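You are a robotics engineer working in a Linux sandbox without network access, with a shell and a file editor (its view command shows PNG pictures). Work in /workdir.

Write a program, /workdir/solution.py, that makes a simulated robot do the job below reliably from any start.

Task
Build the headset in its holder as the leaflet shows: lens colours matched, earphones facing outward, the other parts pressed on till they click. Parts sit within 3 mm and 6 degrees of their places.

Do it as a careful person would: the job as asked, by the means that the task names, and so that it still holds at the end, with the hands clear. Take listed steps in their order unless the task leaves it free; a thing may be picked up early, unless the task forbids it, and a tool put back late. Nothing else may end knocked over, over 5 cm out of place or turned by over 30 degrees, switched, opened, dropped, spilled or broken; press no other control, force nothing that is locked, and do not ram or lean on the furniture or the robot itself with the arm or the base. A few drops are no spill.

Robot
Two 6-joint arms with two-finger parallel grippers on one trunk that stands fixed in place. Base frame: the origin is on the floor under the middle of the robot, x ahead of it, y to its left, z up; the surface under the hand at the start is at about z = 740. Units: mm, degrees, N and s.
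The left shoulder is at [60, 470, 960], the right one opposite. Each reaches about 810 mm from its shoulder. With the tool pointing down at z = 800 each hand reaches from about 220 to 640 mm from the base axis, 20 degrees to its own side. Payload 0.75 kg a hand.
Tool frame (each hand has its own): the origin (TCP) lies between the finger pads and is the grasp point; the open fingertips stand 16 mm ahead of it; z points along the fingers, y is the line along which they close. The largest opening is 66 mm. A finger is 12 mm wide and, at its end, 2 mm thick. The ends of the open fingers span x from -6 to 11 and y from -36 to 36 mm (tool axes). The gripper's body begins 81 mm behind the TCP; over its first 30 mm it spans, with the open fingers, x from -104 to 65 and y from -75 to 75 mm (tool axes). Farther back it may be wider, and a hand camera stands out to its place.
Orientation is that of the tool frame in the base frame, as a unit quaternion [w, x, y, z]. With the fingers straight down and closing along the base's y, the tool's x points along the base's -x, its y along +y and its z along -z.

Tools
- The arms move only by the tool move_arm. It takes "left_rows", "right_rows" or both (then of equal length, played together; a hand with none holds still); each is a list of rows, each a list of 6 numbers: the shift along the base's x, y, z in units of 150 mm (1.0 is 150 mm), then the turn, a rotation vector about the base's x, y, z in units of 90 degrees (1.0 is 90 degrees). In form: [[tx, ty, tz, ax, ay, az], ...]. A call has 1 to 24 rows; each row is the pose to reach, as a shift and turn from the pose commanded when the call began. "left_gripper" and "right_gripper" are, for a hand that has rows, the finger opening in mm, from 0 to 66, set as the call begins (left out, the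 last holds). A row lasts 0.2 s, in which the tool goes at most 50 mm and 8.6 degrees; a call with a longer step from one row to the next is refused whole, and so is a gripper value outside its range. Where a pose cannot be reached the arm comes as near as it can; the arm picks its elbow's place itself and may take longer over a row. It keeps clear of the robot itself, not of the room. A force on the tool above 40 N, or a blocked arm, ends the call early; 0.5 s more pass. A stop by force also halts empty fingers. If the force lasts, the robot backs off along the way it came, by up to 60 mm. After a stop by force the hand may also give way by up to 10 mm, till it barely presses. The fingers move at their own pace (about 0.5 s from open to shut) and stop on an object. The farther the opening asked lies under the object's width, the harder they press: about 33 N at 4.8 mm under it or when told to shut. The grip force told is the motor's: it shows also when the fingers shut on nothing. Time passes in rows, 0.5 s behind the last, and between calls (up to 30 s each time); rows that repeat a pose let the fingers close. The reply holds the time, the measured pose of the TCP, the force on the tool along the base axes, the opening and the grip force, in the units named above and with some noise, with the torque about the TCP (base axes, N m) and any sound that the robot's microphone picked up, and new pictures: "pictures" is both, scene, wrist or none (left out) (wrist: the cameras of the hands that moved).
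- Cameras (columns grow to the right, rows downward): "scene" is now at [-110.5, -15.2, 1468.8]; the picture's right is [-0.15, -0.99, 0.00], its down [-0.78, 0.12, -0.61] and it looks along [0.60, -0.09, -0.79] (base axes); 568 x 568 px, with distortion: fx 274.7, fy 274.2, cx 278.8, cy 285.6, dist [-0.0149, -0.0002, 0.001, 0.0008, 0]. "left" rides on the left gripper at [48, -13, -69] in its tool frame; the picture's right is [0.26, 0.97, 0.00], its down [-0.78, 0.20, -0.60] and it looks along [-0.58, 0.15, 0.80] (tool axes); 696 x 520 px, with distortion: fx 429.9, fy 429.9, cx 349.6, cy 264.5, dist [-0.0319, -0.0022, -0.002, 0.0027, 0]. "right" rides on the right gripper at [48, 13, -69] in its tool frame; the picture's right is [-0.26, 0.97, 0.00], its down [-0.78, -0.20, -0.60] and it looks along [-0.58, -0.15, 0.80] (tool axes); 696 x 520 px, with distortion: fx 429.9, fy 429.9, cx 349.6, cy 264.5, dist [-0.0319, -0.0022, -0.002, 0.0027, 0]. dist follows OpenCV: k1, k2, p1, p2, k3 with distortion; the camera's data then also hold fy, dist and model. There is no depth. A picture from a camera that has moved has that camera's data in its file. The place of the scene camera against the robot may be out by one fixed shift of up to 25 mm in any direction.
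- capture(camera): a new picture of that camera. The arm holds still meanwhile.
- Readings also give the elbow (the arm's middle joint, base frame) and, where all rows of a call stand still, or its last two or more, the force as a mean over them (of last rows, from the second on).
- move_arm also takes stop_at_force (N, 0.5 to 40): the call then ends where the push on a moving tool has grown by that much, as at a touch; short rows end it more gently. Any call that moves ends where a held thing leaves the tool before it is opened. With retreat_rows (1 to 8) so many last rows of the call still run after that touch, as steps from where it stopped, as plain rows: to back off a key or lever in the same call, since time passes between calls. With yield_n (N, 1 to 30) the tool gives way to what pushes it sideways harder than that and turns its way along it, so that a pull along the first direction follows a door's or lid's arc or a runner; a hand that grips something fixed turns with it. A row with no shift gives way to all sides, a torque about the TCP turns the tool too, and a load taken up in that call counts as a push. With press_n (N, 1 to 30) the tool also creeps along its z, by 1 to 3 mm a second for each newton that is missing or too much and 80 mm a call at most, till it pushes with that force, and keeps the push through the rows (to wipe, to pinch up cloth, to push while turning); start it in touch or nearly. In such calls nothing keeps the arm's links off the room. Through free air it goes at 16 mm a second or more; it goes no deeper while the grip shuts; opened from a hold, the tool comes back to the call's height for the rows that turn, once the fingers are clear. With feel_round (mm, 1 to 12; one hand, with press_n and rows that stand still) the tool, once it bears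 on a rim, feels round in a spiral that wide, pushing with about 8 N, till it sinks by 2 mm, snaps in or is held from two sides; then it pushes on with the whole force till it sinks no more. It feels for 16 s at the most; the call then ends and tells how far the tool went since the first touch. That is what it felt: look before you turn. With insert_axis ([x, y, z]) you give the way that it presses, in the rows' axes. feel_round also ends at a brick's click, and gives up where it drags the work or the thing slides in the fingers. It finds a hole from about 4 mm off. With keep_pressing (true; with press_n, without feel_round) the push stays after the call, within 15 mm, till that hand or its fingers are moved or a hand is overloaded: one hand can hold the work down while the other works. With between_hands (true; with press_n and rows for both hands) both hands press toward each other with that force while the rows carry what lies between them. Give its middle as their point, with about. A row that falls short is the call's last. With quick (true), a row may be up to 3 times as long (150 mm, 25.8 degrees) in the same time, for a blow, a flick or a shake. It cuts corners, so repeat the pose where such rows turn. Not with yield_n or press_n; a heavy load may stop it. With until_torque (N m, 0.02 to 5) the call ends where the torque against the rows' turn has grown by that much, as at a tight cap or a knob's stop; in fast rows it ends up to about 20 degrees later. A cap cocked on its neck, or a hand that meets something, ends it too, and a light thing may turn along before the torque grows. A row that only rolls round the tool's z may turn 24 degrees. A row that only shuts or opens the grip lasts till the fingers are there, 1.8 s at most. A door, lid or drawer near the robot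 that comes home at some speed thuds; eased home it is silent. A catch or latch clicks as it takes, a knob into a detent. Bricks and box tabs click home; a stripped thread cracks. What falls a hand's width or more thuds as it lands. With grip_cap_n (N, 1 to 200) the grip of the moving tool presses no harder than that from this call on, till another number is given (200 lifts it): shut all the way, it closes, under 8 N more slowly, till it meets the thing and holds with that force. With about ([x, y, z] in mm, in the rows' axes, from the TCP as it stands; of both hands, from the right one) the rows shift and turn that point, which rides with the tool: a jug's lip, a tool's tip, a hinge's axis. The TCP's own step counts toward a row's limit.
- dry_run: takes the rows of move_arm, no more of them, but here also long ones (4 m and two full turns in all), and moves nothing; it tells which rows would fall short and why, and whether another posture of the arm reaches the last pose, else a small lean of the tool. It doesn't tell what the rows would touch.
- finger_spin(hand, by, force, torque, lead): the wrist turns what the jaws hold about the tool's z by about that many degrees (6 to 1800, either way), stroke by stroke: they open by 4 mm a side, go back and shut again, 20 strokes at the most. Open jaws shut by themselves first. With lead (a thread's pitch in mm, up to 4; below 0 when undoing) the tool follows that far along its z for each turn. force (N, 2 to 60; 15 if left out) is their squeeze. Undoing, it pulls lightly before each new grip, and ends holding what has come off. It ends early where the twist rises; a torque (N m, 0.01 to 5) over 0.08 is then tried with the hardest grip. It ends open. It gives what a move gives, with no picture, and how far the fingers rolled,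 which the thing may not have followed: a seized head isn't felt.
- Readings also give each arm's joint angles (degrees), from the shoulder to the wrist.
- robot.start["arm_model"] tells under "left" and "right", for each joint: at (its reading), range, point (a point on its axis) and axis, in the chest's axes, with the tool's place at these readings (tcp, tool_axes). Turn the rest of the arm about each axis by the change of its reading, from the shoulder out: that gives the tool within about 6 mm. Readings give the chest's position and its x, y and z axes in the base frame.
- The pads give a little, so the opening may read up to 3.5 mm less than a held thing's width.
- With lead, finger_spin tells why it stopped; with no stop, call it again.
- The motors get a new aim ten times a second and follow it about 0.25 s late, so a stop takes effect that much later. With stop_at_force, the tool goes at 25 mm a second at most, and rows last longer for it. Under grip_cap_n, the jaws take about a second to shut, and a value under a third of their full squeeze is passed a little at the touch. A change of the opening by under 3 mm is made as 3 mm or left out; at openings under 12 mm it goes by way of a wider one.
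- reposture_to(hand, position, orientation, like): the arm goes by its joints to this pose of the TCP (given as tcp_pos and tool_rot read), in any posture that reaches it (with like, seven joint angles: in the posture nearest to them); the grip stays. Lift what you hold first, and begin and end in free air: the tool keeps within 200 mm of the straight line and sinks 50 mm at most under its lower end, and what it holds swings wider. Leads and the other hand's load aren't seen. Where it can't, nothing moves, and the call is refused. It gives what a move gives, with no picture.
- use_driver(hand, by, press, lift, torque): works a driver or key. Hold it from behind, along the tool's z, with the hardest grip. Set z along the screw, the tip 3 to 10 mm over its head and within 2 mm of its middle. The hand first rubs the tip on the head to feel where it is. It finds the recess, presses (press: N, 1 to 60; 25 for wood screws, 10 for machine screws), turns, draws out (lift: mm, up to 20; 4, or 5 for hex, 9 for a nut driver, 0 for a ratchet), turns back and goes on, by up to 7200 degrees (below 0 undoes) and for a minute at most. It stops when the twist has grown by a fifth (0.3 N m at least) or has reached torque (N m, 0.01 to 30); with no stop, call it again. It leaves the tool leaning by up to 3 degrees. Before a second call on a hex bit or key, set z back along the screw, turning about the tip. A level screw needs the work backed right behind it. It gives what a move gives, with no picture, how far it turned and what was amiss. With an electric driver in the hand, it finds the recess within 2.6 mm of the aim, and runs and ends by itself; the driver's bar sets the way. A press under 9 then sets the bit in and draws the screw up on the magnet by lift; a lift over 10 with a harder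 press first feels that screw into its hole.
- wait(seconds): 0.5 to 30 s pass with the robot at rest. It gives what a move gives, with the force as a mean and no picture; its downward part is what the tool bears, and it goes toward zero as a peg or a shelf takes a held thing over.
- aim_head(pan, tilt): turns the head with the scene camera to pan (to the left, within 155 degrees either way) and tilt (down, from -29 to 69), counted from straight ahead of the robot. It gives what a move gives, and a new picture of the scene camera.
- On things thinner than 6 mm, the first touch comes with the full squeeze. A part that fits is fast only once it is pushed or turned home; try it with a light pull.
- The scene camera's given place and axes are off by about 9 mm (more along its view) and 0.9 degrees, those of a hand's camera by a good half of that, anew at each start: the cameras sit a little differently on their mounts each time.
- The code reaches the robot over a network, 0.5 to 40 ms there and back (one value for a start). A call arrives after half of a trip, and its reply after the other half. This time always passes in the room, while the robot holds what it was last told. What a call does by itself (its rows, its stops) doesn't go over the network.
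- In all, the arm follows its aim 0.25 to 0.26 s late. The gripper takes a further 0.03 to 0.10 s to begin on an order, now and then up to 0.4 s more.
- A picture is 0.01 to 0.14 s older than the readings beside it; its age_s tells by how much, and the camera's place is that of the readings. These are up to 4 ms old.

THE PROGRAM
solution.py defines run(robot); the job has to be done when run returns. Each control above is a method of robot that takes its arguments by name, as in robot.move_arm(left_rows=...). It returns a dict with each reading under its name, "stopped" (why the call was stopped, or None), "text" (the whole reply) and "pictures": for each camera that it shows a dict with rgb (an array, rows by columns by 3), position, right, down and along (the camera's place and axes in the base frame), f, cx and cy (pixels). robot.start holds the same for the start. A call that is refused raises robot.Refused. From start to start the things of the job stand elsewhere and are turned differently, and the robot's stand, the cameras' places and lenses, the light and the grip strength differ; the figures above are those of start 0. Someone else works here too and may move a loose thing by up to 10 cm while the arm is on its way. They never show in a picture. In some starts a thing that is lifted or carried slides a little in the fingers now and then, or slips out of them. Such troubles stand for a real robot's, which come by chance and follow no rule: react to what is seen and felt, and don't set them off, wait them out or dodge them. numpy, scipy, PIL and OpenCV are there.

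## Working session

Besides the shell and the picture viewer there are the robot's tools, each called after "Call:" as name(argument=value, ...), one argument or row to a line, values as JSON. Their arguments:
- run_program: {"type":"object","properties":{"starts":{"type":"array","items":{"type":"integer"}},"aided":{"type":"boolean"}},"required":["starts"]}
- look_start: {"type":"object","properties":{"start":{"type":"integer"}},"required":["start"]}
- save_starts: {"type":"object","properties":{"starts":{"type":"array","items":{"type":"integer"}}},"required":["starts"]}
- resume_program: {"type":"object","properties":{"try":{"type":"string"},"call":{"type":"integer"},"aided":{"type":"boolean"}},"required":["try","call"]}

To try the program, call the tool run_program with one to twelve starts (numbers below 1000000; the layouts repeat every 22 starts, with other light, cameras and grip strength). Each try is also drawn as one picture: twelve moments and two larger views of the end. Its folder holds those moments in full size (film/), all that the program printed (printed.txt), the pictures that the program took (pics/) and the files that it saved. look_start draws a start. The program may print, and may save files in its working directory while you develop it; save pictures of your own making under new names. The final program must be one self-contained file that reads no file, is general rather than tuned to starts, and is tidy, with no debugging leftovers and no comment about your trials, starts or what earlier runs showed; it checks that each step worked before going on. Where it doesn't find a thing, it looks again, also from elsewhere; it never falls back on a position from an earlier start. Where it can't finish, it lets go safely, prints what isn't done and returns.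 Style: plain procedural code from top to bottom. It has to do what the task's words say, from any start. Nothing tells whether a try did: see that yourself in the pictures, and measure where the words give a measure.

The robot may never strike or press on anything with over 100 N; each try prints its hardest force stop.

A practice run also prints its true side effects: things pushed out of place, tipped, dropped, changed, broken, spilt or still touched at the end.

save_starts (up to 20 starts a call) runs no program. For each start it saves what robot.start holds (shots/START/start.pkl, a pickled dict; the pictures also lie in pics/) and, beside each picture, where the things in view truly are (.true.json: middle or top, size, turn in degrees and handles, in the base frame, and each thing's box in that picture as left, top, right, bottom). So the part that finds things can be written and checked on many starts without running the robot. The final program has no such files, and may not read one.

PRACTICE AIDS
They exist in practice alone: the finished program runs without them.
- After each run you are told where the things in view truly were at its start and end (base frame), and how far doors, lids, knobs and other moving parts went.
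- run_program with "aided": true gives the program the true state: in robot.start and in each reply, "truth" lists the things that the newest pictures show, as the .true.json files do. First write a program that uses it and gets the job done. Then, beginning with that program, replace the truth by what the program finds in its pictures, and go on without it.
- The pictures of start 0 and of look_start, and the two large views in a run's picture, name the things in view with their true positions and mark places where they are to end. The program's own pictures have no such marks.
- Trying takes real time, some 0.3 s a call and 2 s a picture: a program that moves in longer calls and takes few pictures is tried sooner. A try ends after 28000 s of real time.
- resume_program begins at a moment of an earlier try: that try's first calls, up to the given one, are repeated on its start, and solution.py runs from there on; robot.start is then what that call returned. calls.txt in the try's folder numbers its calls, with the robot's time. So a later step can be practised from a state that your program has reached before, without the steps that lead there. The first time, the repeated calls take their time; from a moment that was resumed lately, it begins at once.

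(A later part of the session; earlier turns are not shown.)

```bash
cd /workdir && cat src/3arm.py src/4belief.py src/5find.py
```

```text
# ---------------------------------------------------------------- the arms

HANDS = ("left", "right")
SHOULDER = {"left": np.array([60, 470, 960.0]), "right": np.array([60, -470, 960.0])}
MIRROR = {"left": np.array([-1, 1, 1, -1, 1, -1]), "right": np.ones(6)}
UPPER_ARM, FOREARM, HAND_LENGTH, ELBOW_BEND = 305.94, 300.0, 199.7, 11.31


def links(hand, q):
    """The frames of the six joints and of the tool, counted from the shoulder."""
    q = q * MIRROR[hand]
    steps = [turn("z", q[0]), turn("y", q[1] + ELBOW_BEND), pose(UPPER_ARM * Z) @ turn("y", q[2] - ELBOW_BEND),
             pose(FOREARM * Z) @ turn("z", q[3]), turn("y", q[4]), turn("z", q[5]), pose(HAND_LENGTH * Z)]
    return np.array(list(itertools.accumulate(steps, np.matmul)))


def read_pose(hand, q):
    """The pose that the robot tells for these joint angles."""
    return pose(SHOULDER[hand]) @ links(hand, q)[6]


def joint_slopes(hand, q, point=None):
    """The nudge of the tool, or of a point that rides with it, for one degree at each joint."""
    frames = links(hand, q)
    axes = frames[range(6), :3, [2, 1, 1, 2, 1, 2]] * MIRROR[hand][:, None]
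    lever = (frames[6, :3, 3] if point is None else point) - frames[:6, :3, 3]
    return np.c_[np.radians(np.cross(axes, lever)), axes].T


def angles_for(hand, T):
    """Joint angles for one or many tool poses counted from the shoulder; out of reach, the elbow is straight."""
    wrist = T[..., :3, 3] - HAND_LENGTH * T[..., :3, 2]
    d = np.clip(norm(wrist), 50, UPPER_ARM + FOREARM - 0.1)
    swing, slope = np.arctan2(wrist[..., 1], wrist[..., 0]), np.arctan2(norm(wrist[..., :2]), wrist[..., 2])
    upper = slope - np.arccos((UPPER_ARM ** 2 + d ** 2 - FOREARM ** 2) / (2 * UPPER_ARM * d))
    fore = slope + np.arccos((FOREARM ** 2 + d ** 2 - UPPER_ARM ** 2) / (2 * FOREARM * d))
    c, s, cf, sf = np.cos(swing), np.sin(swing), np.cos(fore), np.sin(fore)
    W = np.stack([c * cf, s * cf, -sf, -s, c, 0 * c, c * sf, s * sf, cf], -1).reshape(c.shape + (3, 3)) @ T[..., :3, :3]
    q = np.stack([swing, upper, fore - upper, np.arctan2(W[..., 1, 2], W[..., 0, 2]), np.arccos(np.clip(W[..., 2, 2], -1, 1)),
                  np.arctan2(W[..., 2, 1], -W[..., 2, 0])], -1)
    return (np.degrees(q) + [0, -ELBOW_BEND, ELBOW_BEND, 0, 0, 0]) * MIRROR[hand]


def sag(hand, q):
    """Degrees by which the arm's own weight pulls each joint off its command."""
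    frames = links(hand, q)
    weights = [(2, 7.85, 0.7 * frames[2, :3, 3]), (3, 7.36, apply(frames[2], 0.55 * FOREARM * Z)),
               (5, 1.18, apply(frames[5], 45 * Z)), (6, 7.06, apply(frames[5], [-8, 0, 95]))]
    torque = sum(-np.degrees(joint_slopes(hand, q, point)[2]) * newtons / 1000 * (np.arange(6) < carried_by)
                 for carried_by, newtons, point in weights)
    return torque * [0, 0.135, 0.135, 0.9, 0.5, 0]


def told_pose(reply, hand):
    return pose(reply[f"{hand}_tcp_pos"], Rotation.from_quat(np.roll(reply[f"{hand}_tool_rot"], -1)).as_matrix())


def told_angles(reply, hand):
    """The joint angles, sharpened with the more finely told pose of the tool."""
    q = np.delete(reply[f"{hand}_joint angles"], 2)
    scale = np.array([0.08] * 3 + [0.04] * 3)
    slopes = np.vstack([joint_slopes(hand, q) / scale[:, None], np.eye(6) / 0.04])
    return q + np.linalg.lstsq(slopes, np.r_[between(read_pose(hand, q), told_pose(reply, hand)) / scale, np.zeros(6)], rcond=None)[0]
# ---------------------------------------------------------------- what is believed: one Kalman filter over all poses

FRAMES = [hand + kind for hand in HANDS for kind in (" base", "", " camera")] + ["scene camera", *MODELS]
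SLOT = {name: slice(6 * i, 6 * i + 6) for i, name in enumerate(FRAMES + [hand + " joints" for hand in HANDS])}
STATES = 6 * len(SLOT)
DRIFT = np.array([0.5] * 3 + [0.1] * 3)
BELIEF = {}
ARM = {}


def believe(name, parent, T, spread):
    """Starts a frame anew: its pose in its parent, and the doubt about it (mm and degrees)."""
    BELIEF["parent"][name], BELIEF["pose"][name] = parent, T
    BELIEF["cov"][SLOT[name]] = BELIEF["cov"][:, SLOT[name]] = 0
    doubt(name, spread)


def doubt(name, spread, pivot=None):
    """Adds doubt about a frame: shifts along its parent's axes, and turns about its origin or a pivot."""
    slopes = np.diag(np.array(spread, float))
    if pivot is not None:
        slopes = carried(slopes, pose(pivot), BELIEF["pose"][name])
    BELIEF["cov"][SLOT[name], SLOT[name]] += slopes @ slopes.T


def forget(name):
    BELIEF["parent"].pop(name, None)


def known():
    return [name for name in MODELS if name in BELIEF["parent"]]


def carried(slopes, source, target):
    """Slopes of a frame's nudge, turned into those of another frame that rides with it."""
    return np.vstack([slopes[:3] + np.radians(np.cross(slopes[3:].T, target[:3, 3] - source[:3, 3])).T, slopes[3:]])


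def turned(T, slopes):
    return np.vstack([T[:3, :3] @ slopes[:3], T[:3, :3] @ slopes[3:]])


def frame(name):
    """A frame's pose in the room, and the slopes of its nudge with the filter's states."""
    if name is None:
        return np.eye(4), np.zeros((6, STATES))
    above, slopes = frame(BELIEF["parent"][name])
    if name in HANDS:
        q, base = ARM[name]["q"] + BELIEF["joints"][name], above
        above = base @ links(name, q)[6]
        slopes = carried(slopes, base, above)
        slopes[:, SLOT[name + " joints"]] = turned(base, joint_slopes(name, q))
    T = above @ BELIEF["pose"][name]
    slopes = carried(slopes, above, T)
    slopes[:, SLOT[name]] = turned(above, np.eye(6))
    return T, slopes


def where(name):
    return frame(name)[0]


def relative(name, other):
    """The pose of one frame in another, and its slopes."""
    (T, slopes), (O, others) = frame(name), frame(other)
    return inv(O) @ T, turned(inv(O), slopes - carried(others, O, T))


def attach(name, parent, spread):
    """Lets a thing ride with another frame from now on."""
    change = np.eye(STATES)
    BELIEF["pose"][name], change[SLOT[name]] = relative(name, parent)
    BELIEF["parent"][name], BELIEF["cov"] = parent, change @ BELIEF["cov"] @ change.T
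    doubt(name, spread)


def moved_by(hand, travel):
    """What the arm's model leaves unexplained changes slowly along the hand's way."""
    kept, slot = np.exp(-travel / 300), SLOT[hand]
    BELIEF["pose"][hand] = nudged(np.eye(4), kept * between(np.eye(4), BELIEF["pose"][hand]))
    BELIEF["cov"][slot] *= kept
    BELIEF["cov"][:, slot] *= kept
    doubt(hand, DRIFT * np.sqrt(1.02 - kept ** 2))


def shift_belief(start, step):
    BELIEF["pose"] = {name: nudged(T, step[SLOT[name]]) for name, T in start["pose"].items()}
    BELIEF["joints"] = {hand: q + step[SLOT[hand + " joints"]] for hand, q in start["joints"].items()}


def weigh(cov, slopes, weight, misses):
    """The filter's step and new covariance after some measurements."""
    cov = np.linalg.solve(np.eye(STATES) + cov @ (slopes.T * weight) @ slopes, cov)
    return cov @ (slopes.T @ (weight * misses)), (cov + cov.T) / 2


def constrain(name, other, wanted, spread):
    """Takes in that a frame has a certain pose in another, within some spread."""
    T, slopes = relative(name, other)
    step, BELIEF["cov"] = weigh(BELIEF["cov"], slopes, 1 / np.square(spread, dtype=float), between(T, wanted))
    shift_belief(BELIEF, step)


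def begin_belief(start):
    BELIEF.update(parent={}, pose={}, joints={}, cov=np.zeros((STATES, STATES)))
    for hand in HANDS:
        q = told_angles(start, hand)
        ARM[hand] = {"q": q, "width": start[f"{hand}_gripper_width"], "aim": read_pose(hand, q - sag(hand, q)), "bias": np.zeros(6), "clicked": False}
        BELIEF["joints"][hand] = np.zeros(6)
        doubt(hand + " joints", [1, 1, 1, 2, 2, 2])
        believe(hand + " base", None, pose(SHOULDER[hand]), [4, 4, 4, 0.3, 0.3, 0.3])
        believe(hand, hand + " base", np.eye(4), DRIFT)
        believe(hand + " camera", hand, inv(told_pose(start, hand)) @ prepare(start["pictures"][hand])["told"], [5, 5, 5, 0.5, 0.5, 0.5])


def tool_at(hand, q):
    """Where the tool truly is when the joints read so."""
    return BELIEF["pose"][hand + " base"] @ links(hand, q + BELIEF["joints"][hand])[6] @ BELIEF["pose"][hand]


def reading_for(hand, T):
    """What the joints read when the tool truly has this pose."""
    return angles_for(hand, inv(BELIEF["pose"][hand + " base"]) @ T @ inv(BELIEF["pose"][hand])) - BELIEF["joints"][hand]


# ---------------------------------------------------------------- measuring in pictures


@functools.lru_cache(maxsize=64)
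def fingers_model(width):
    return shape(*[(FINGER_BLACK, points * [1, side, 1] + side * width / 2 * Y) for side in (1, -1) for points in FINGER])


def arm_solids(hand):
    """The fingers, the palm and the forearm, each with its pose."""
    forearm = where(hand + " base") @ links(hand, ARM[hand]["q"] + BELIEF["joints"][hand])[3]
    return [(fingers_model(round(ARM[hand]["width"], 1)), where(hand)), (PALM, where(hand)), (FOREARM_MODEL, forearm)]


def scene_of(camera):
    """Names of all that may show in a camera's picture, and their models with poses in the camera."""
    to_camera = inv(where(camera))
    members = [(name, MODELS[name], where(name)) for name in known()]
    for hand in HANDS:
        members += [(hand, *solid) for solid in arm_solids(hand)[:1 if camera == hand + " camera" else 3]]
    return [m[0] for m in members], [(model, to_camera @ T) for _, model, T in members], to_camera[:3, 2]


def outline_slopes(view, camera, names):
    """The outline points of the named things, and the slopes of their places with the filter's states."""
    members, scene, up = scene_of(camera)
    edges = outline(view, scene, up, [members.index(name) for name in names])
    slopes, owned = np.zeros((len(edges["owner"]), STATES)), {}
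    for name in names:
        owned[name] = own = edges["owner"] == members.index(name)
        T, moves = relative(name, camera)
        slopes[own] = pixel_slopes(view, T, edges["points"][own], edges["normal"][own]) @ moves
    return edges, slopes, owned


def unsure(slopes, cov):
    """How many pixels an outline may be off."""
    return np.sqrt(((slopes @ cov) * slopes).sum() / max(len(slopes), 1))


def best_draw(view, edges, slopes, cov):
    """The shifts of an outline's points for the best of many poses drawn from the belief."""
    spread = unsure(slopes, cov)
    shifts, alike = edge_matches(view, edges, int(min(3.5 * spread, 80)))
    values, vectors = np.linalg.eigh(slopes @ cov @ slopes.T)
    draws = np.random.default_rng(0).normal(size=(3000, 6))
    predicted = 1.2 * draws * np.sqrt(np.abs(values[-6:])) @ vectors[:, -6:].T
    score = (alike ** 3 * np.exp(-0.5 * ((shifts - predicted[..., None]) / (1 + spread / 6)) ** 2)).max(2).mean(1)
    return predicted[np.argmax(score - 0.002 * (draws ** 2).sum(1))]


def fit_picture(view, camera, names):
    """Pulls the belief onto the edges in a picture; tells for each thing in view which share of its outline fits."""
    start, step, rough = dict(BELIEF), np.zeros(STATES), BELIEF["cov"]
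    edges, slopes, owned = outline_slopes(view, camera, names)
    names = sorted((name for name in names if owned[name].sum() >= 12), key=lambda name: -owned[name].sum())
    if not names:
        return {}
    for name, sliding in itertools.product(names, (True, False)):
        own = owned[name]
        spread, mine = unsure(slopes[own], rough), {key: value[own] for key, value in edges.items()}
        if spread < 4 or own.sum() < 12 or sliding and name in HANDS:
            continue
        if sliding:
            asked = mine["normal"] @ best_shift(view, mine, min(4 * spread, 90), 2 + (spread > 12))[0]
        else:
            asked = best_draw(view, mine, slopes[own], rough)
        change, rough = weigh(rough, slopes[own], np.full(own.sum(), (0.15 if sliding else 0.4) / own.sum()), asked)
        step += change
        shift_belief(start, step)
        edges, slopes, owned = outline_slopes(view, camera, names)
    widest = max(unsure(slopes[own], rough) for own in owned.values())
    for reach in (20, 12, 6, 3)[int(widest < 3) + int(widest < 1):]:
        if len(slopes) < 12:
            return dict.fromkeys(names, 0.0)
        shifts, alike = edge_matches(view, edges, reach)
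        drawn = slopes @ step
        share = sum(own / (1 + own.sum() / 60) for own in owned.values())
        for spread in np.maximum(reach / np.array([2, 3, 4]), 1):
            asked, trust = pull(shifts, alike, slopes @ step - drawn, spread)
            step, BELIEF["cov"] = weigh(start["cov"], slopes, trust * share / (0.3 + 0.4 * spread) ** 2, asked + drawn)
        shift_belief(start, step)
        if reach > 3:
            edges, slopes, owned = outline_slopes(view, camera, names)
    return {name: float(trust[own].sum() / max(own.sum(), 12)) for name, own in owned.items()}


def observe(view, camera, names):
    """Takes in a picture, leaving out the things that don't fit it; tells how well each thing in view fits."""
    before, failed = copy.deepcopy(BELIEF), {}
    while True:
        fits = fit_picture(view, camera, [name for name in names if name not in failed]) if len(failed) < len(names) else {}
        bad = {name: fit for name, fit in fits.items() if fit < min(FITS, min(fits.values()) + 0.1)}
        if not bad:
            return {**fits, **failed}
        failed.update(bad)
        BELIEF.update(copy.deepcopy(before))


FITS = 0.42
# ---------------------------------------------------------------- finding things on the table

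REGION = (200.0, 860.0, -620.0, 520.0)


def colour_features(rgb):
    """How dark, light, blue and orange some colours are; all four are zero for the wood of the table."""
    total = rgb.sum(-1) + 20
    warm, red = (rgb[..., 0] - rgb[..., 2]) / total, (rgb[..., 0] - rgb[..., 1]) / total
    blue, orange = np.clip((-warm - 0.05) / 0.1, 0, 1), np.clip((red - 0.14) / 0.08, 0, 1)
    plain = np.clip(np.maximum((0.12 - warm) / 0.06, (200 - total) / 60), 0, 1) * (1 - blue) * (1 - orange)
    shade = np.pi / 2 * np.clip(np.log(total / 130) / np.log(480 / 130), 0, 1)
    return np.stack([plain * np.cos(shade), plain * np.sin(shade), blue, orange], -1).astype(np.float32)


def survey_picture(view, camera):
    """Adds to a view its colour features, with the light taken out by the table's colour, and what is already explained."""
    rgb = cv2.GaussianBlur(view["rgb"], (0, 0), 0.6)
    total = rgb.sum(-1) + 20
    wood = rgb[((rgb[..., 0] - rgb[..., 2]) / total > 0.07) & ((rgb[..., 0] - rgb[..., 1]) / total < 0.11) & (total > 170)]
    view["features"] = colour_features(rgb * WOOD / (np.median(wood, axis=0) if len(wood) > 2000 else WOOD))
    _, scene, up = scene_of(camera)
    grid = np.stack(np.meshgrid(*(np.arange(0, n, 4.0) for n in view["size"])), -1)
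    taken = (cast(view, scene, up, grid.reshape(-1, 2))[1] >= 0).reshape(grid.shape[:2]).astype(np.uint8)
    view["free"] = 1.0 - cv2.dilate(cv2.resize(taken, tuple(view["size"]), interpolation=cv2.INTER_NEAREST), np.ones((7, 7))).astype(np.float32)
    view["features"] *= view["free"][..., None]
    view["small"] = {}


def from_above(view, C, image, height, cell):
    """An image laid out on a level plane over the region of the work, and the places of its cells."""
    x, y = np.meshgrid(np.arange(*REGION[:2], cell), np.arange(*REGION[2:], cell), indexing="ij")
    places = np.stack([x, y, np.full(x.shape, height)], -1)
    pixels = project(view, apply(inv(C), places)).astype(np.float32)
    return cv2.remap(image, np.clip(pixels, -9, 9999), None, cv2.INTER_LINEAR), places


def likely_places(view, C, model, height):
    """The few places where the picture shows a patch of about the model's size and colour."""
    radius = np.sort(np.ptp(model["points"], axis=0))[1:].mean() / 2
    look = sum(colour_features(0.85 * s["colour"]) * np.sort(np.ptp(s["points"], axis=0))[1:].prod() for s in model["solids"])
    image, places = from_above(view, C, view["features"] @ (look / norm(look)).astype(np.float32), height, max(2.0, radius / 10))
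    sigma = 0.7 * min(radius / 2, 10)
    patch = cv2.GaussianBlur(image, (0, 0), sigma) - 0.8 * cv2.GaussianBlur(image, (0, 0), 2 * sigma)
    peaks = (patch == cv2.dilate(patch, np.ones((9, 9)))) & (patch > 0.06)
    return places[peaks][np.argsort(-patch[peaks])[:8]]


def overlap(view, C, model, T, reach):
    """Slides a model's silhouette about in the picture; gives its best likeness (0 to 1) and its pose there."""
    in_camera = inv(C) @ T
    corners = project(view, apply(in_camera, model["points"]))
    stride = max(1, int(np.ptp(corners, axis=0).max() / 30))
    low, high = (corners.min(0) / stride).astype(int) - 4, (corners.max(0) / stride).astype(int) + 5
    if (high < 0).any() or (low * stride > view["size"]).any() or stride > 30:
        return 0.0, T
    grid = (np.stack(np.meshgrid(np.arange(low[0], high[0]), np.arange(low[1], high[1])), -1) + 0.5) * stride - 0.5
    _, owner, colour = cast(view, [(model, in_camera)], C[2, :3], grid.reshape(-1, 2))
    drawn = cv2.GaussianBlur(colour_features(colour).reshape(*grid.shape[:2], 4), (0, 0), 0.6)
    window = cv2.dilate((owner >= 0).reshape(grid.shape[:2]).astype(np.float32), np.ones((7, 7)))
    if stride not in view["small"]:
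        small = cv2.blur(view["features"], (stride, stride))[stride // 2::stride, stride // 2::stride]
        view["small"][stride] = np.pad(small, ((80, 80), (80, 80), (0, 0)))
    n = int(np.clip(reach * view["f"][0] / in_camera[2, 3] / stride, 2, 30))
    field = view["small"][stride][low[1] - n + 80:high[1] + n + 80, low[0] - n + 80:high[0] + n + 80]
    score = 2 * cv2.matchTemplate(field, drawn, cv2.TM_CCORR) / (cv2.matchTemplate((field ** 2).sum(2), window, cv2.TM_CCORR) + (drawn ** 2).sum() + 1)
    y, x = np.unravel_index(score.argmax(), score.shape)
    centre = apply(T, model["points"]).mean(0)
    ray = C[:3, :3] @ rays(view, project(view, apply(inv(C), centre)) + np.array([x - n, y - n]) * stride)
    return float(score[y, x]), pose(C[:3, 3] + ray * (centre[2] - C[2, 3]) / ray[2] - centre) @ T


def guesses(view, camera, name, ways_up, places=None):
    """Poses in which a thing may lie on the table in this picture, the likeliest first."""
    C, model, found = where(camera), MODELS[name], []
    for rest in ways_up:
        points = apply(rest, model["points"])
        centre, size = (points.min(0) + points.max(0)) / 2, np.ptp(points, axis=0).max()
        plain = name in PARTS and PARTS[name]["round"] and abs(rest[2, 2]) > 0.99
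        for place in likely_places(view, C, model, TABLE + centre[2]) if places is None else places:
            tried = [overlap(view, C, model, pose([*place[:2], TABLE]) @ turn("z", yaw) @ pose(-centre * [1, 1, 0]) @ rest, 0.45 * size)
                     for yaw in ([0] if plain else range(0, 360, 15))]
            for k, (score, T) in enumerate(tried):
                if score > 0.3 and score >= max(tried[k - 1][0], tried[(k + 1) % len(tried)][0]):
                    found.append(max((overlap(view, C, model, nudged(T, np.r_[0, 0, 0, 0, 0, yaw]), 0.15 * size)
                                      for yaw in ([0] if plain else (-5, 0, 5))), key=lambda guess: guess[0]))
    return sorted(found, key=lambda guess: -guess[0])


def rests(name):
    return [rest for rest, _ in PARTS[name]["rests"]]


def middle(name, T):
    points = MODELS[name]["points"]
    return apply(T, (points.min(0) + points.max(0)) / 2)


def lay(name, camera, T):
    """Believes that a thing lies on the table, about where a camera shows it."""
    believe(name, camera, inv(where(camera)) @ T, [0] * 6)
    attach(name, None, [4, 4, 0, 0, 0, 0 if name in PARTS and PARTS[name]["round"] and abs(T[2, 2]) > 0.99 else 5])
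    doubt(name, [0, 0, 4, 1, 1, 0])
    constrain(name, None, T, [1e3, 1e3, 0.2, 0.3, 0.3, 1e3])


def colour_shows(view, camera, name):
    """Whether the picture has blue or orange where a lens part should have it."""
    T = relative(name, camera)[0]
    corners = project(view, apply(T, MODELS[name]["points"]))
    pixels = np.stack(np.meshgrid(*np.linspace(corners.min(0), corners.max(0), 50).T), -1).reshape(-1, 2)
    colour = cast(view, [(MODELS[name], T)], where(camera)[2, :3], pixels)[2]
    drawn = colour_features(colour)[:, 2:] * (colour.max(1, keepdims=True) > 60)
    return (drawn * sample(view["features"], pixels[None])[0, :, 2:]).sum() > 0.25 * drawn.sum() + 15


def identify(view, camera, name, candidates):
    """Tries the best guesses against the picture's edges; gives the best one's score and pose."""
    before, best = copy.deepcopy(BELIEF), (0.0, None)
    for score, T in candidates[:5]:
        if score > max(0.4, candidates[0][0] - 0.12):
            lay(name, camera, T)
            fit = fit_picture(view, camera, [name]).get(name, 0.0)
            if fit > FITS and ("lens" not in name or colour_shows(view, camera, name)):
                score = overlap(view, where(camera), MODELS[name], where(name), 0)[0] * np.sqrt(fit)
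                best = max(best, (score, where(name)), key=lambda entry: entry[0])
            BELIEF.update(copy.deepcopy(before))
    return best


def spot_parts(view, camera, names, enough, any_way_up=False):
    """Adds to the belief those of the named parts that a picture shows clearly enough; small ones have to show more clearly."""
    survey_picture(view, camera)
    found = [(*identify(view, camera, name, guesses(view, camera, name, rests(name)[:None if any_way_up else 1])), name)
             for name in names if name not in known()]
    taken = []
    for score, T, name in sorted(found, key=lambda entry: -entry[0]):
        if score > enough + 0.16 * (np.ptp(MODELS[name]["points"], axis=0).max() < 40) and all(norm(middle(name, T) - place) > 25 for place in taken):
            lay(name, camera, T)
            fit_picture(view, camera, [name])
            taken.append(middle(name, T))


def find_leaflet(view, camera):
    """The leaflet leans somewhere behind the body: a light sheet with bare table before and beside its foot."""
    along, up = np.linspace(-200, 200, 15), np.array([8, 25, 45, 70])
    inside = [(0, y, 8) for y in along] + [(0, y, z) for y in (-203, 203) for z in up]
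    outside = [(0, y, -10) for y in along] + [(0, y, z) for y in (-220, 220) for z in up]
    marks = apply(LEAFLET_LEAN, inside + outside)
    light = np.where(view["free"] > 0, view["features"][..., 1], 0.5).astype(np.float32)
    feet = np.stack(np.meshgrid(np.arange(70, 380, 5), np.arange(-260, 260, 8), [0]), -1).reshape(-1, 1, 3)
    best = (0.0, None)
    for yaw in range(-30, 31, 2):
        seen = sample(light, project(view, apply(relative("body", camera)[0], feet + apply(turn("z", yaw), marks))))
        score = seen[:, :len(inside)].mean(1) - seen[:, len(inside):].mean(1)
        best = max(best, (score.max(), pose(feet[score.argmax(), 0]) @ turn("z", yaw)), key=lambda entry: entry[0])
    if best[0] > 0.25:
        believe("leaflet", "body", best[1], [0] * 6)
```

```bash
cd /workdir && cat src/6plan.py src/7move.py
```

```text
# ---------------------------------------------------------------- room to move

ROOMY = 12.0
ROBOT_PLATE = shape((DARK, box(-200, 185, -620, 620, 600, 840)))
LOWEST = np.array([-100, -60, 29, -165, 14, -168])
HIGHEST = np.array([100, 68, 165, 165, 121, 168])
EASE = np.array([10, 8, 25, 40, 16, 15])


def other(hand):
    return HANDS[1 - HANDS.index(hand)]


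def held_by(hand):
    return next((name for name in PARTS if BELIEF["parent"].get(name) == hand), None)


def shut_hand():
    """Points on the shut hand: x, y, z, the room that each needs, and to which side it moves as the fingers open."""
    points = []
    for back in (0, 3, 7, 12, 18, 25, 33, 43, 54, 65, 78):
        low, high = max(-0.5 - 0.353 * back, -23), 9.5 + 0.205 * back + 7 * (back > 50)
        for y in {0.095 * back + 0.9, min(0.9 + 0.425 * back, 18.3 + 0.095 * back)}:
            points += [(x, side * y, 15.4 - back, 0.05 * back, side) for x in np.linspace(low, high, 3 + back // 18) for side in (1, -1)]
    points += [(x, y, z, 12, 0) for x in (-16, 3, 22) for y in np.linspace(-69, 69, 9) for z in (-86, -105)]
    points += [(x, y, z, 17, 0) for x, z in ((54, -76), (45, -100), (-40, -112), (-65, -118), (-93, -107), (-95, -122)) for y in (-13, 13)]
    return np.array(points + [(0, 0, z, 42, 0) for z in (-135, -165, -200)])


SHUT_HAND = shut_hand()


def hand_points(width):
    return SHUT_HAND[:, :4] + np.multiply.outer(np.minimum(width, 66) / 2, np.outer(SHUT_HAND[:, 4], [0, 1, 0, 0]))


def skin(model, radius):
    """Points along a model's edges, with the room that they need."""
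    points = np.vstack([np.linspace(a, b, 2 + int(norm(b - a) / 10)) for a, b, _, _ in model["edges"]])
    points = points[np.unique((points / 6).round(), axis=0, return_index=True)[1]]
    return np.c_[points, np.full(len(points), radius)]


def placed(T, points):
    """Points with radii, brought to many poses."""
    moved = points[..., :3] @ np.swapaxes(T[..., :3, :3], -1, -2) + T[..., None, :3, 3]
    return np.concatenate([moved, np.broadcast_to(points[..., 3:], moved.shape[:-1] + (1,))], -1)


def arm_points(hand, T, points):
    """The given points of the hand at many tool poses, and points along the forearm."""
    q = np.radians(angles_for(hand, pose(-SHOULDER[hand]) @ T) * MIRROR[hand] + [0, ELBOW_BEND, 0, 0, 0, 0])
    swing, upper = q[..., 0], q[..., 1]
    elbow = SHOULDER[hand] + UPPER_ARM * np.stack([np.cos(swing) * np.sin(upper), np.sin(swing) * np.sin(upper), np.cos(upper)], -1)
    forearm = np.linspace(T[..., :3, 3] - HAND_LENGTH * T[..., :3, 2], elbow, 7, axis=-2)
    return np.concatenate([placed(T, points), np.concatenate([forearm, np.full(forearm.shape[:-1] + (1,), 42)], -1)], -2)


def clearance(points, solids, floor=TABLE):
    """The least gap that each set of points leaves to the table and to some models; no more than ROOMY."""
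    flat = points.reshape(-1, 4)
    gap = np.minimum(flat[:, 2] - floor - flat[:, 3], ROOMY)
    low, high = (flat[:, :3] - flat[:, 3:] - ROOMY).T.copy(), (flat[:, :3] + flat[:, 3:] + ROOMY).T.copy()
    for model, T in solids:
        corners = apply(T, model["points"])
        near = np.flatnonzero(low[2] < corners[:, 2].max())
        for axis in (0, 1):
            near = near[(low[axis, near] < corners[:, axis].max()) & (high[axis, near] > corners[:, axis].min())]
        local = np.c_[apply(inv(T), flat[near, :3]), np.ones(len(near))]
        for solid in model["solids"] if len(near) else ():
            distance = (solid["planes"] @ local.T).max(0)
            if solid["hole"] is not None:
                distance = np.maximum(distance, -(solid["hole"] @ local.T).max(0))
            gap[near] = np.minimum(gap[near], distance - flat[near, 3])
    return gap.reshape(points.shape[:-1]).min(-1)


def obstacles(*but):
    return [(MODELS[name], where(name)) for name in known() if name not in but] + [(ROBOT_PLATE, np.eye(4))]


def strain(hand, T):
    """How awkward some tool poses are for an arm; infinite where it can't take them."""
    q = reading_for(hand, T)
    margin = np.minimum(q - LOWEST, HIGHEST - q)
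    return np.where((margin > 0).all(-1), (np.maximum(1 - margin / EASE, 0) ** 2).sum(-1), np.inf)


# ---------------------------------------------------------------- where to look from

SIGHT = pose(rot=turn("x", 9)[:3, :3])
VIEWS = np.array([turn("z", around) @ turn("y", 180 - slant) @ turn("z", roll)
                  for around in range(0, 360, 15) for slant in range(8, 90, 9) for roll in range(0, 360, 20)])


def viewpoint(hand, point, distance, slant, unlike=()):
    """A tool pose from which the hand's camera sees a point: about so far from straight down, and not along the directions in unlike."""
    ahead = VIEWS[:, :3, 2]
    T = pose(point) @ VIEWS @ pose(-distance * Z) @ inv(SIGHT) @ inv(BELIEF["pose"][hand + " camera"])
    cost = strain(hand, T) + ((np.degrees(np.arccos(-ahead[:, 2])) - slant) / 20) ** 2 + norm(reading_for(hand, T) - ARM[hand]["q"]) / 120
    cost += sum(3 * np.maximum(np.abs(ahead @ direction) - 0.3, 0) ** 2 / 0.49 for direction in unlike)
    order = np.argsort(cost)[:np.isfinite(cost).sum()]
    solids = obstacles(held_by(hand)) + arm_solids(other(hand))
    for chosen in np.split(order, range(150, len(order), 150))[:6] if len(order) else ():
        free = clearance(arm_points(hand, T[chosen], hand_points(66) + [0, 0, 0, 22]), solids) > 5
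        line = point - ahead[chosen, None] * np.linspace(30, distance, 20)[:, None]
        blocked = clearance(np.concatenate([line, np.full(line.shape[:2] + (1,), 0.0)], -1), solids) < 8
        if free.any():
            return T[chosen[free][np.argmin((cost[chosen] + 4 * blocked)[free])]]
    return None


# ---------------------------------------------------------------- how to take a part and where to bring it

OPEN_TO_TAKE, OPEN_TO_LEAVE, HOVER = 14.0, 8.0, 55.0


def backed_off(tools, distance):
    return tools @ pose(-distance * Z)


def ease(hand, name, poses, rise):
    """How awkward each grasp of a part is in some poses that differ only in place and heading, leaving other things aside."""
    part = PARTS[name]
    points = placed(poses[0] @ part["grasps"], hand_points(part["widths"]))
    able = (points[..., 2] - points[..., 3]).min(1) > TABLE - 1
    tools = poses[:, None] @ part["grasps"][able]
    cost = np.full((len(poses), len(able)), np.inf)
    lean = np.degrees(np.arccos(np.clip(-tools[..., 2, 2], -1, 1)))
    nearby = np.maximum(strain(hand, pose(rise * Z) @ tools), strain(hand, backed_off(tools, HOVER / 2)))
    cost[:, able] = np.maximum(strain(hand, tools), nearby / 2) + np.minimum((lean / 50) ** 2, 2)
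    return cost + part["costs"] / 2


def room(hand, name, T, solids, rise=HOVER, opening=OPEN_TO_TAKE):
    """The cost of each grasp of a part in one pose, with what little room some solids leave."""
    part = PARTS[name]
    cost = ease(hand, name, T[None], rise)[0]
    tight = np.zeros(len(cost))
    for back, wider in ((0, opening), (0, 0), (15, opening), (35, opening), (HOVER, opening)):
        able = np.flatnonzero(np.isfinite(cost + tight))
        points = arm_points(hand, backed_off(T @ part["grasps"][able], back), hand_points(part["widths"][able] + wider))
        gap = clearance(points, solids, TABLE - 3)
        if wider:
            gap = np.minimum(gap, clearance(points, [(MODELS[name], T)], 0) + 3)
        tight[able] = np.maximum(tight[able], np.where(gap > 1.5, (np.maximum(7 - gap, 0) / 3.5) ** 2, np.inf))
    return cost + tight


def obstacles_by_then(name):
    """What will be in the way when it is a part's turn."""
    earlier = list(PARTS)[:list(PARTS).index(name)]
    return obstacles(name, *earlier) + [(MODELS[built], where("body") @ PARTS[built]["goal"]) for built in earlier]


def free_poses(name, rest, solids):
    """Poses on the bare table, amid where the parts lay, in which a part may be set down; and how crowded it is there."""
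    places = np.stack(np.meshgrid(np.arange(290, 640, 30), np.arange(-420, 400, 30), [TABLE]), -1).reshape(-1, 3)
    places = places[(np.c_[places[:, :2], np.ones(len(places))] @ BARE["planes"].T).max(1) < 0]
    rest = pose(-middle(name, rest) * [1, 1, 0]) @ rest
    yaws = [0] if PARTS[name]["round"] and abs(rest[2, 2]) > 0.99 else range(0, 360, 15)
    poses = np.array([pose(place) for place in places])[:, None] @ np.array([turn("z", yaw) @ rest for yaw in yaws])
    outline_points = placed(poses, np.c_[MODELS[name]["points"][::1 + len(MODELS[name]["points"]) // 40]].dot(np.eye(3, 4)))
    free = clearance(outline_points, solids, 0) > 11
    crowded = sum(clearance(np.c_[places + 8 * Z, np.full(len(places), radius)][:, None], solids, 0) < 0 for radius in (30, 50, 75))
    return poses[free], np.broadcast_to(0.4 * crowded[:, None], free.shape)[free]


def next_move(name, early=False):
    """The first move of the easiest way to bring a part to its place, if need be with stops on the table (early: with one at least).
    Gives the way's cost, the hand, the grasp's index, and the frame and pose to leave the part in."""
    part, twins = PARTS[name], PARTS[name]["twins"]
    now, then = obstacles(name), obstacles_by_then(name)
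    takes = np.array([room(hand, name, where(name), now) for hand in HANDS])
    fits = 1.5 * np.array([room(hand, name, where("body") @ part["goal"], then, part["depth"] + 25, OPEN_TO_LEAVE) for hand in HANDS])
    poses, risks, costs = [part["goal"][None]], [[0]], [fits[None]]
    for rest, risk in part["rests"] if early or (takes + fits[:, twins].min(1)).min() > EASY else ():
        some, crowded = free_poses(name, rest, now + then) if np.isfinite(risk) else ((), ())
        if len(some):
            poses.append(some)
            risks.append(risk + crowded)
            costs.append(np.stack([ease(hand, name, some, HOVER) for hand in HANDS], 1))
    poses, risks, costs = np.concatenate(poses), np.concatenate(risks), np.concatenate(costs).astype(np.float32)
    checked = {0}
    while True:
        onward = np.r_[0, np.full(len(poses) - 1, np.inf)].astype(np.float32)
        for _ in range(3):
            holding = (costs + onward[:, None, None]).min(0)[:, twins].min(1)
            onward[1:] = risks[1:] + (costs[1:] + holding).min((1, 2))
        way, taking = [], takes
        while len(way) < 5 and (not way or way[-1][-1]):
            leaving = costs + np.r_[np.inf if early and not way else 0, onward[1:]].astype(np.float32)[:, None, None]
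            total = taking[:, None] + leaving.min(0)[:, twins]
            h, k, index = np.unravel_index(total.argmin(), total.shape)
            way.append((total.min(), h, k, index, leaving[:, h, twins[k, index]].argmin()))
            taking = costs[way[-1][-1]]
        cost, h, k, index, stop = way[0]
        unchecked = {move[-1] for move in way} - checked
        if not unchecked or not np.isfinite(cost):
            return cost, HANDS[h], index, None if stop else "body", poses[stop] @ turn("z", 360 * k / len(twins))
        for stop in unchecked:
            costs[stop] = [room(hand, name, poses[stop], now + then) for hand in HANDS]
            alike = norm(poses[:, :3, 3] - poses[stop, :3, 3]) < 10
            risks[alike] += 0.2 * (np.arange(len(poses)) != stop)[alike]
        checked |= unchecked


def gets_walled_in(name):
    """Whether a part is much harder to take once the parts before it are built in than it is now."""
    later, now = (min(room(hand, name, where(name), solids).min() for hand in HANDS) for solids in (obstacles_by_then(name), obstacles(name)))
    return later > now + 3


EASY = 6.0
BARE = {}
# ---------------------------------------------------------------- moving and looking

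FRICTION = np.array([0.3, 0.6, 0.35, 0.2, 0.15, 0.4])
SOFTNESS = np.array([0.65, 0.2, 0.2, 1.3, 0.75, 1.3])
LEARNING = np.array([0.4, 0.5, 0.4, 0.25, 0.25, 0.25])
PARKED = np.array([-5, -15, 100, 0, 90, 0.0])


class Trouble(Exception):
    """A step went wrong, in a way after which another try makes sense."""


def take_in(reply):
    """Notes the readings of a reply."""
    for hand in HANDS:
        q = told_angles(reply, hand)
        travel = norm(between(read_pose(hand, q), read_pose(hand, ARM[hand]["q"])) * [1, 1, 1, 3, 3, 3])
        ARM[hand].update(q=q, width=reply[f"{hand}_gripper_width"], force=np.array(reply[f"{hand}_ft_force"]))
        if travel > 0.5:
            moved_by(hand, travel)
    return reply


def play(robot, hand, commands, width=None, **options):
    """Sends joint commands to an arm, one a row."""
    for first in range(0, len(commands), 24):
        aims = [read_pose(hand, q) for q in commands[first:first + 24]]
        rows = [(between(ARM[hand]["aim"], aim) / [150, 150, 150, 90, 90, 90]).tolist() for aim in aims]
        grip = {} if width is None else {f"{hand}_gripper": float(width)}
        reply = take_in(robot.move_arm(**{f"{hand}_rows": rows}, **grip, **options))
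        ARM[hand]["aim"] = aims[-1]
        ARM[hand]["clicked"] |= "snap" in reply.get("heard", "")
        if reply["stopped"] or "short by" in reply["text"]:
            ARM[hand]["aim"] = told_pose(reply, hand)
            raise Trouble(f"the {hand} arm stopped: {reply['stopped'] or 'out of reach'}")
    return reply


def commanded(hand):
    return angles_for(hand, pose(-SHOULDER[hand]) @ ARM[hand]["aim"])


def command_for(hand, q, heading):
    """The joint command that makes an arm come to rest at some angles, when its joints get there in certain directions."""
    return q - sag(hand, q) + ARM[hand]["bias"] + FRICTION * np.clip(heading / 0.12, -1, 1)


def steps_along(hand, stations, shift=46.0, angle=8.0):
    """Joint angles on straight lines between some stations, close enough for one row each."""
    steps = []
    for a, b in zip(stations, stations[1:]):
        fine = [read_pose(hand, q) for q in np.linspace(a, b, 9)]
        longest = max(max(norm(d[:3]) / shift, norm(d[3:]) / angle) for d in map(between, fine, fine[1:]))
        steps += list(np.linspace(a, b, 1 + int(np.ceil(8 * longest)))[1:])
    return steps


def travel(robot, hand, goal, width=None):
    """Brings an arm to some joint angles, by way of a raised shoulder where things are in the way."""
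    start, held = ARM[hand]["q"], held_by(hand)
    points = hand_points(round(max(ARM[hand]["width"], width or 0)))
    if held:
        points = np.vstack([points, placed(BELIEF["pose"][held], skin(MODELS[held], 3))])
    solids, ways = obstacles(held) + arm_solids(other(hand)), []
    for lifts in sorted(itertools.product((0, 10, 22, 40), repeat=2), key=sum):
        stations = [start, *(q - lift * np.eye(6)[1] for q, lift in zip((start, goal), lifts) if lift), goal]
        T = np.array([tool_at(hand, q) for q in [start] + steps_along(hand, stations, 14, 5)])
        from_ends = np.minimum(norm(T[:, :3, 3] - T[0, :3, 3]), norm(T[:, :3, 3] - T[-1, :3, 3]))
        swept = arm_points(hand, T, points)
        swept[..., 3] += np.minimum(from_ends / 4, 20)[:, None]
        gaps = clearance(swept, solids)
        ways.append((gaps.min() - min(gaps[0], gaps[-1], 5), stations))
        if ways[-1][0] >= -0.5:
            break
    gap, stations = max(ways, key=lambda way: way[0])
    if gap < -18:
        raise Trouble(f"the {hand} arm has no free way")
    ARM[hand]["bias"] *= np.exp(-norm(goal - start) / 60)
    commands = steps_along(hand, [commanded(hand)] + [command_for(hand, b, b - a) for a, b in zip(stations, stations[1:])])
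    play(robot, hand, commands + commands[-1:] or [commanded(hand)], width)


def glide(robot, hand, T, pace=15.0, width=None, free=True):
    """Moves a hand in a straight line; in free air, learns from how far it ends off."""
    start = where(hand)
    way = between(start, T)
    count = 1 + int(max(norm(way[:3]) / pace, norm(way[3:]) / 6))
    path = reading_for(hand, np.array([nudged(start, way * k / count) for k in range(count + 1)]))
    commands = [command_for(hand, b, (b - a) * count) for a, b in zip(path, path[1:])]
    reply = play(robot, hand, steps_along(hand, [commanded(hand)] + commands + commands[-1:]) + commands[-1:], width)
    if free:
        ARM[hand]["bias"] += LEARNING * np.clip(path[-1] - ARM[hand]["q"], -1, 1)
    return reply


def bear(robot, hand, tools, forces, point):
    """Leads a hand through some poses, one a row, while a point that rides with it pushes with some forces."""
    path, commands = reading_for(hand, np.array(tools)), []
    for before, q, force in zip([ARM[hand]["q"], *path], path, forces):
        slopes = joint_slopes(hand, q, apply(links(hand, q)[6], point))
        sinking = np.linalg.solve(slopes, np.r_[0, 0, -1, 0, 0, 0])
        commands.append(command_for(hand, q, 4 * (q - before) + sinking) + SOFTNESS * np.degrees(slopes[:3].T @ force) / 1000)
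    return play(robot, hand, steps_along(hand, [commanded(hand)] + commands) + commands[-1:])


def settle(robot, hand, T, tolerance, tries=4):
    """Glides to a pose, and tries again until the fingertips are near enough."""
    for _ in range(tries):
        glide(robot, hand, T)
        if norm(apply(where(hand), PAD) - apply(T, PAD)) < tolerance:
            break


def park(robot, hand):
    if norm(ARM[hand]["q"] - PARKED) > 5:
        travel(robot, hand, PARKED)


def grip(robot, hand, width, **options):
    return play(robot, hand, [commanded(hand)], width, **options)


def snap(robot, hand):
    return prepare(robot.capture(camera=hand)["pictures"][hand])


def look(robot, hand):
    """Takes a picture with a hand's camera and takes in what it shows; gives the view and how well each thing in it fits."""
    view = snap(robot, hand)
    return view, observe(view, hand + " camera", [name for name in known() if name != "leaflet"])


def turn_to(robot, hand, point, distance, slant, unlike=()):
    """Moves a hand so that its camera sees a point; tells whether it could."""
    T = viewpoint(hand, np.array(point, float), distance, slant, unlike)
    if T is not None:
        travel(robot, hand, reading_for(hand, T))
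    return T is not None
```

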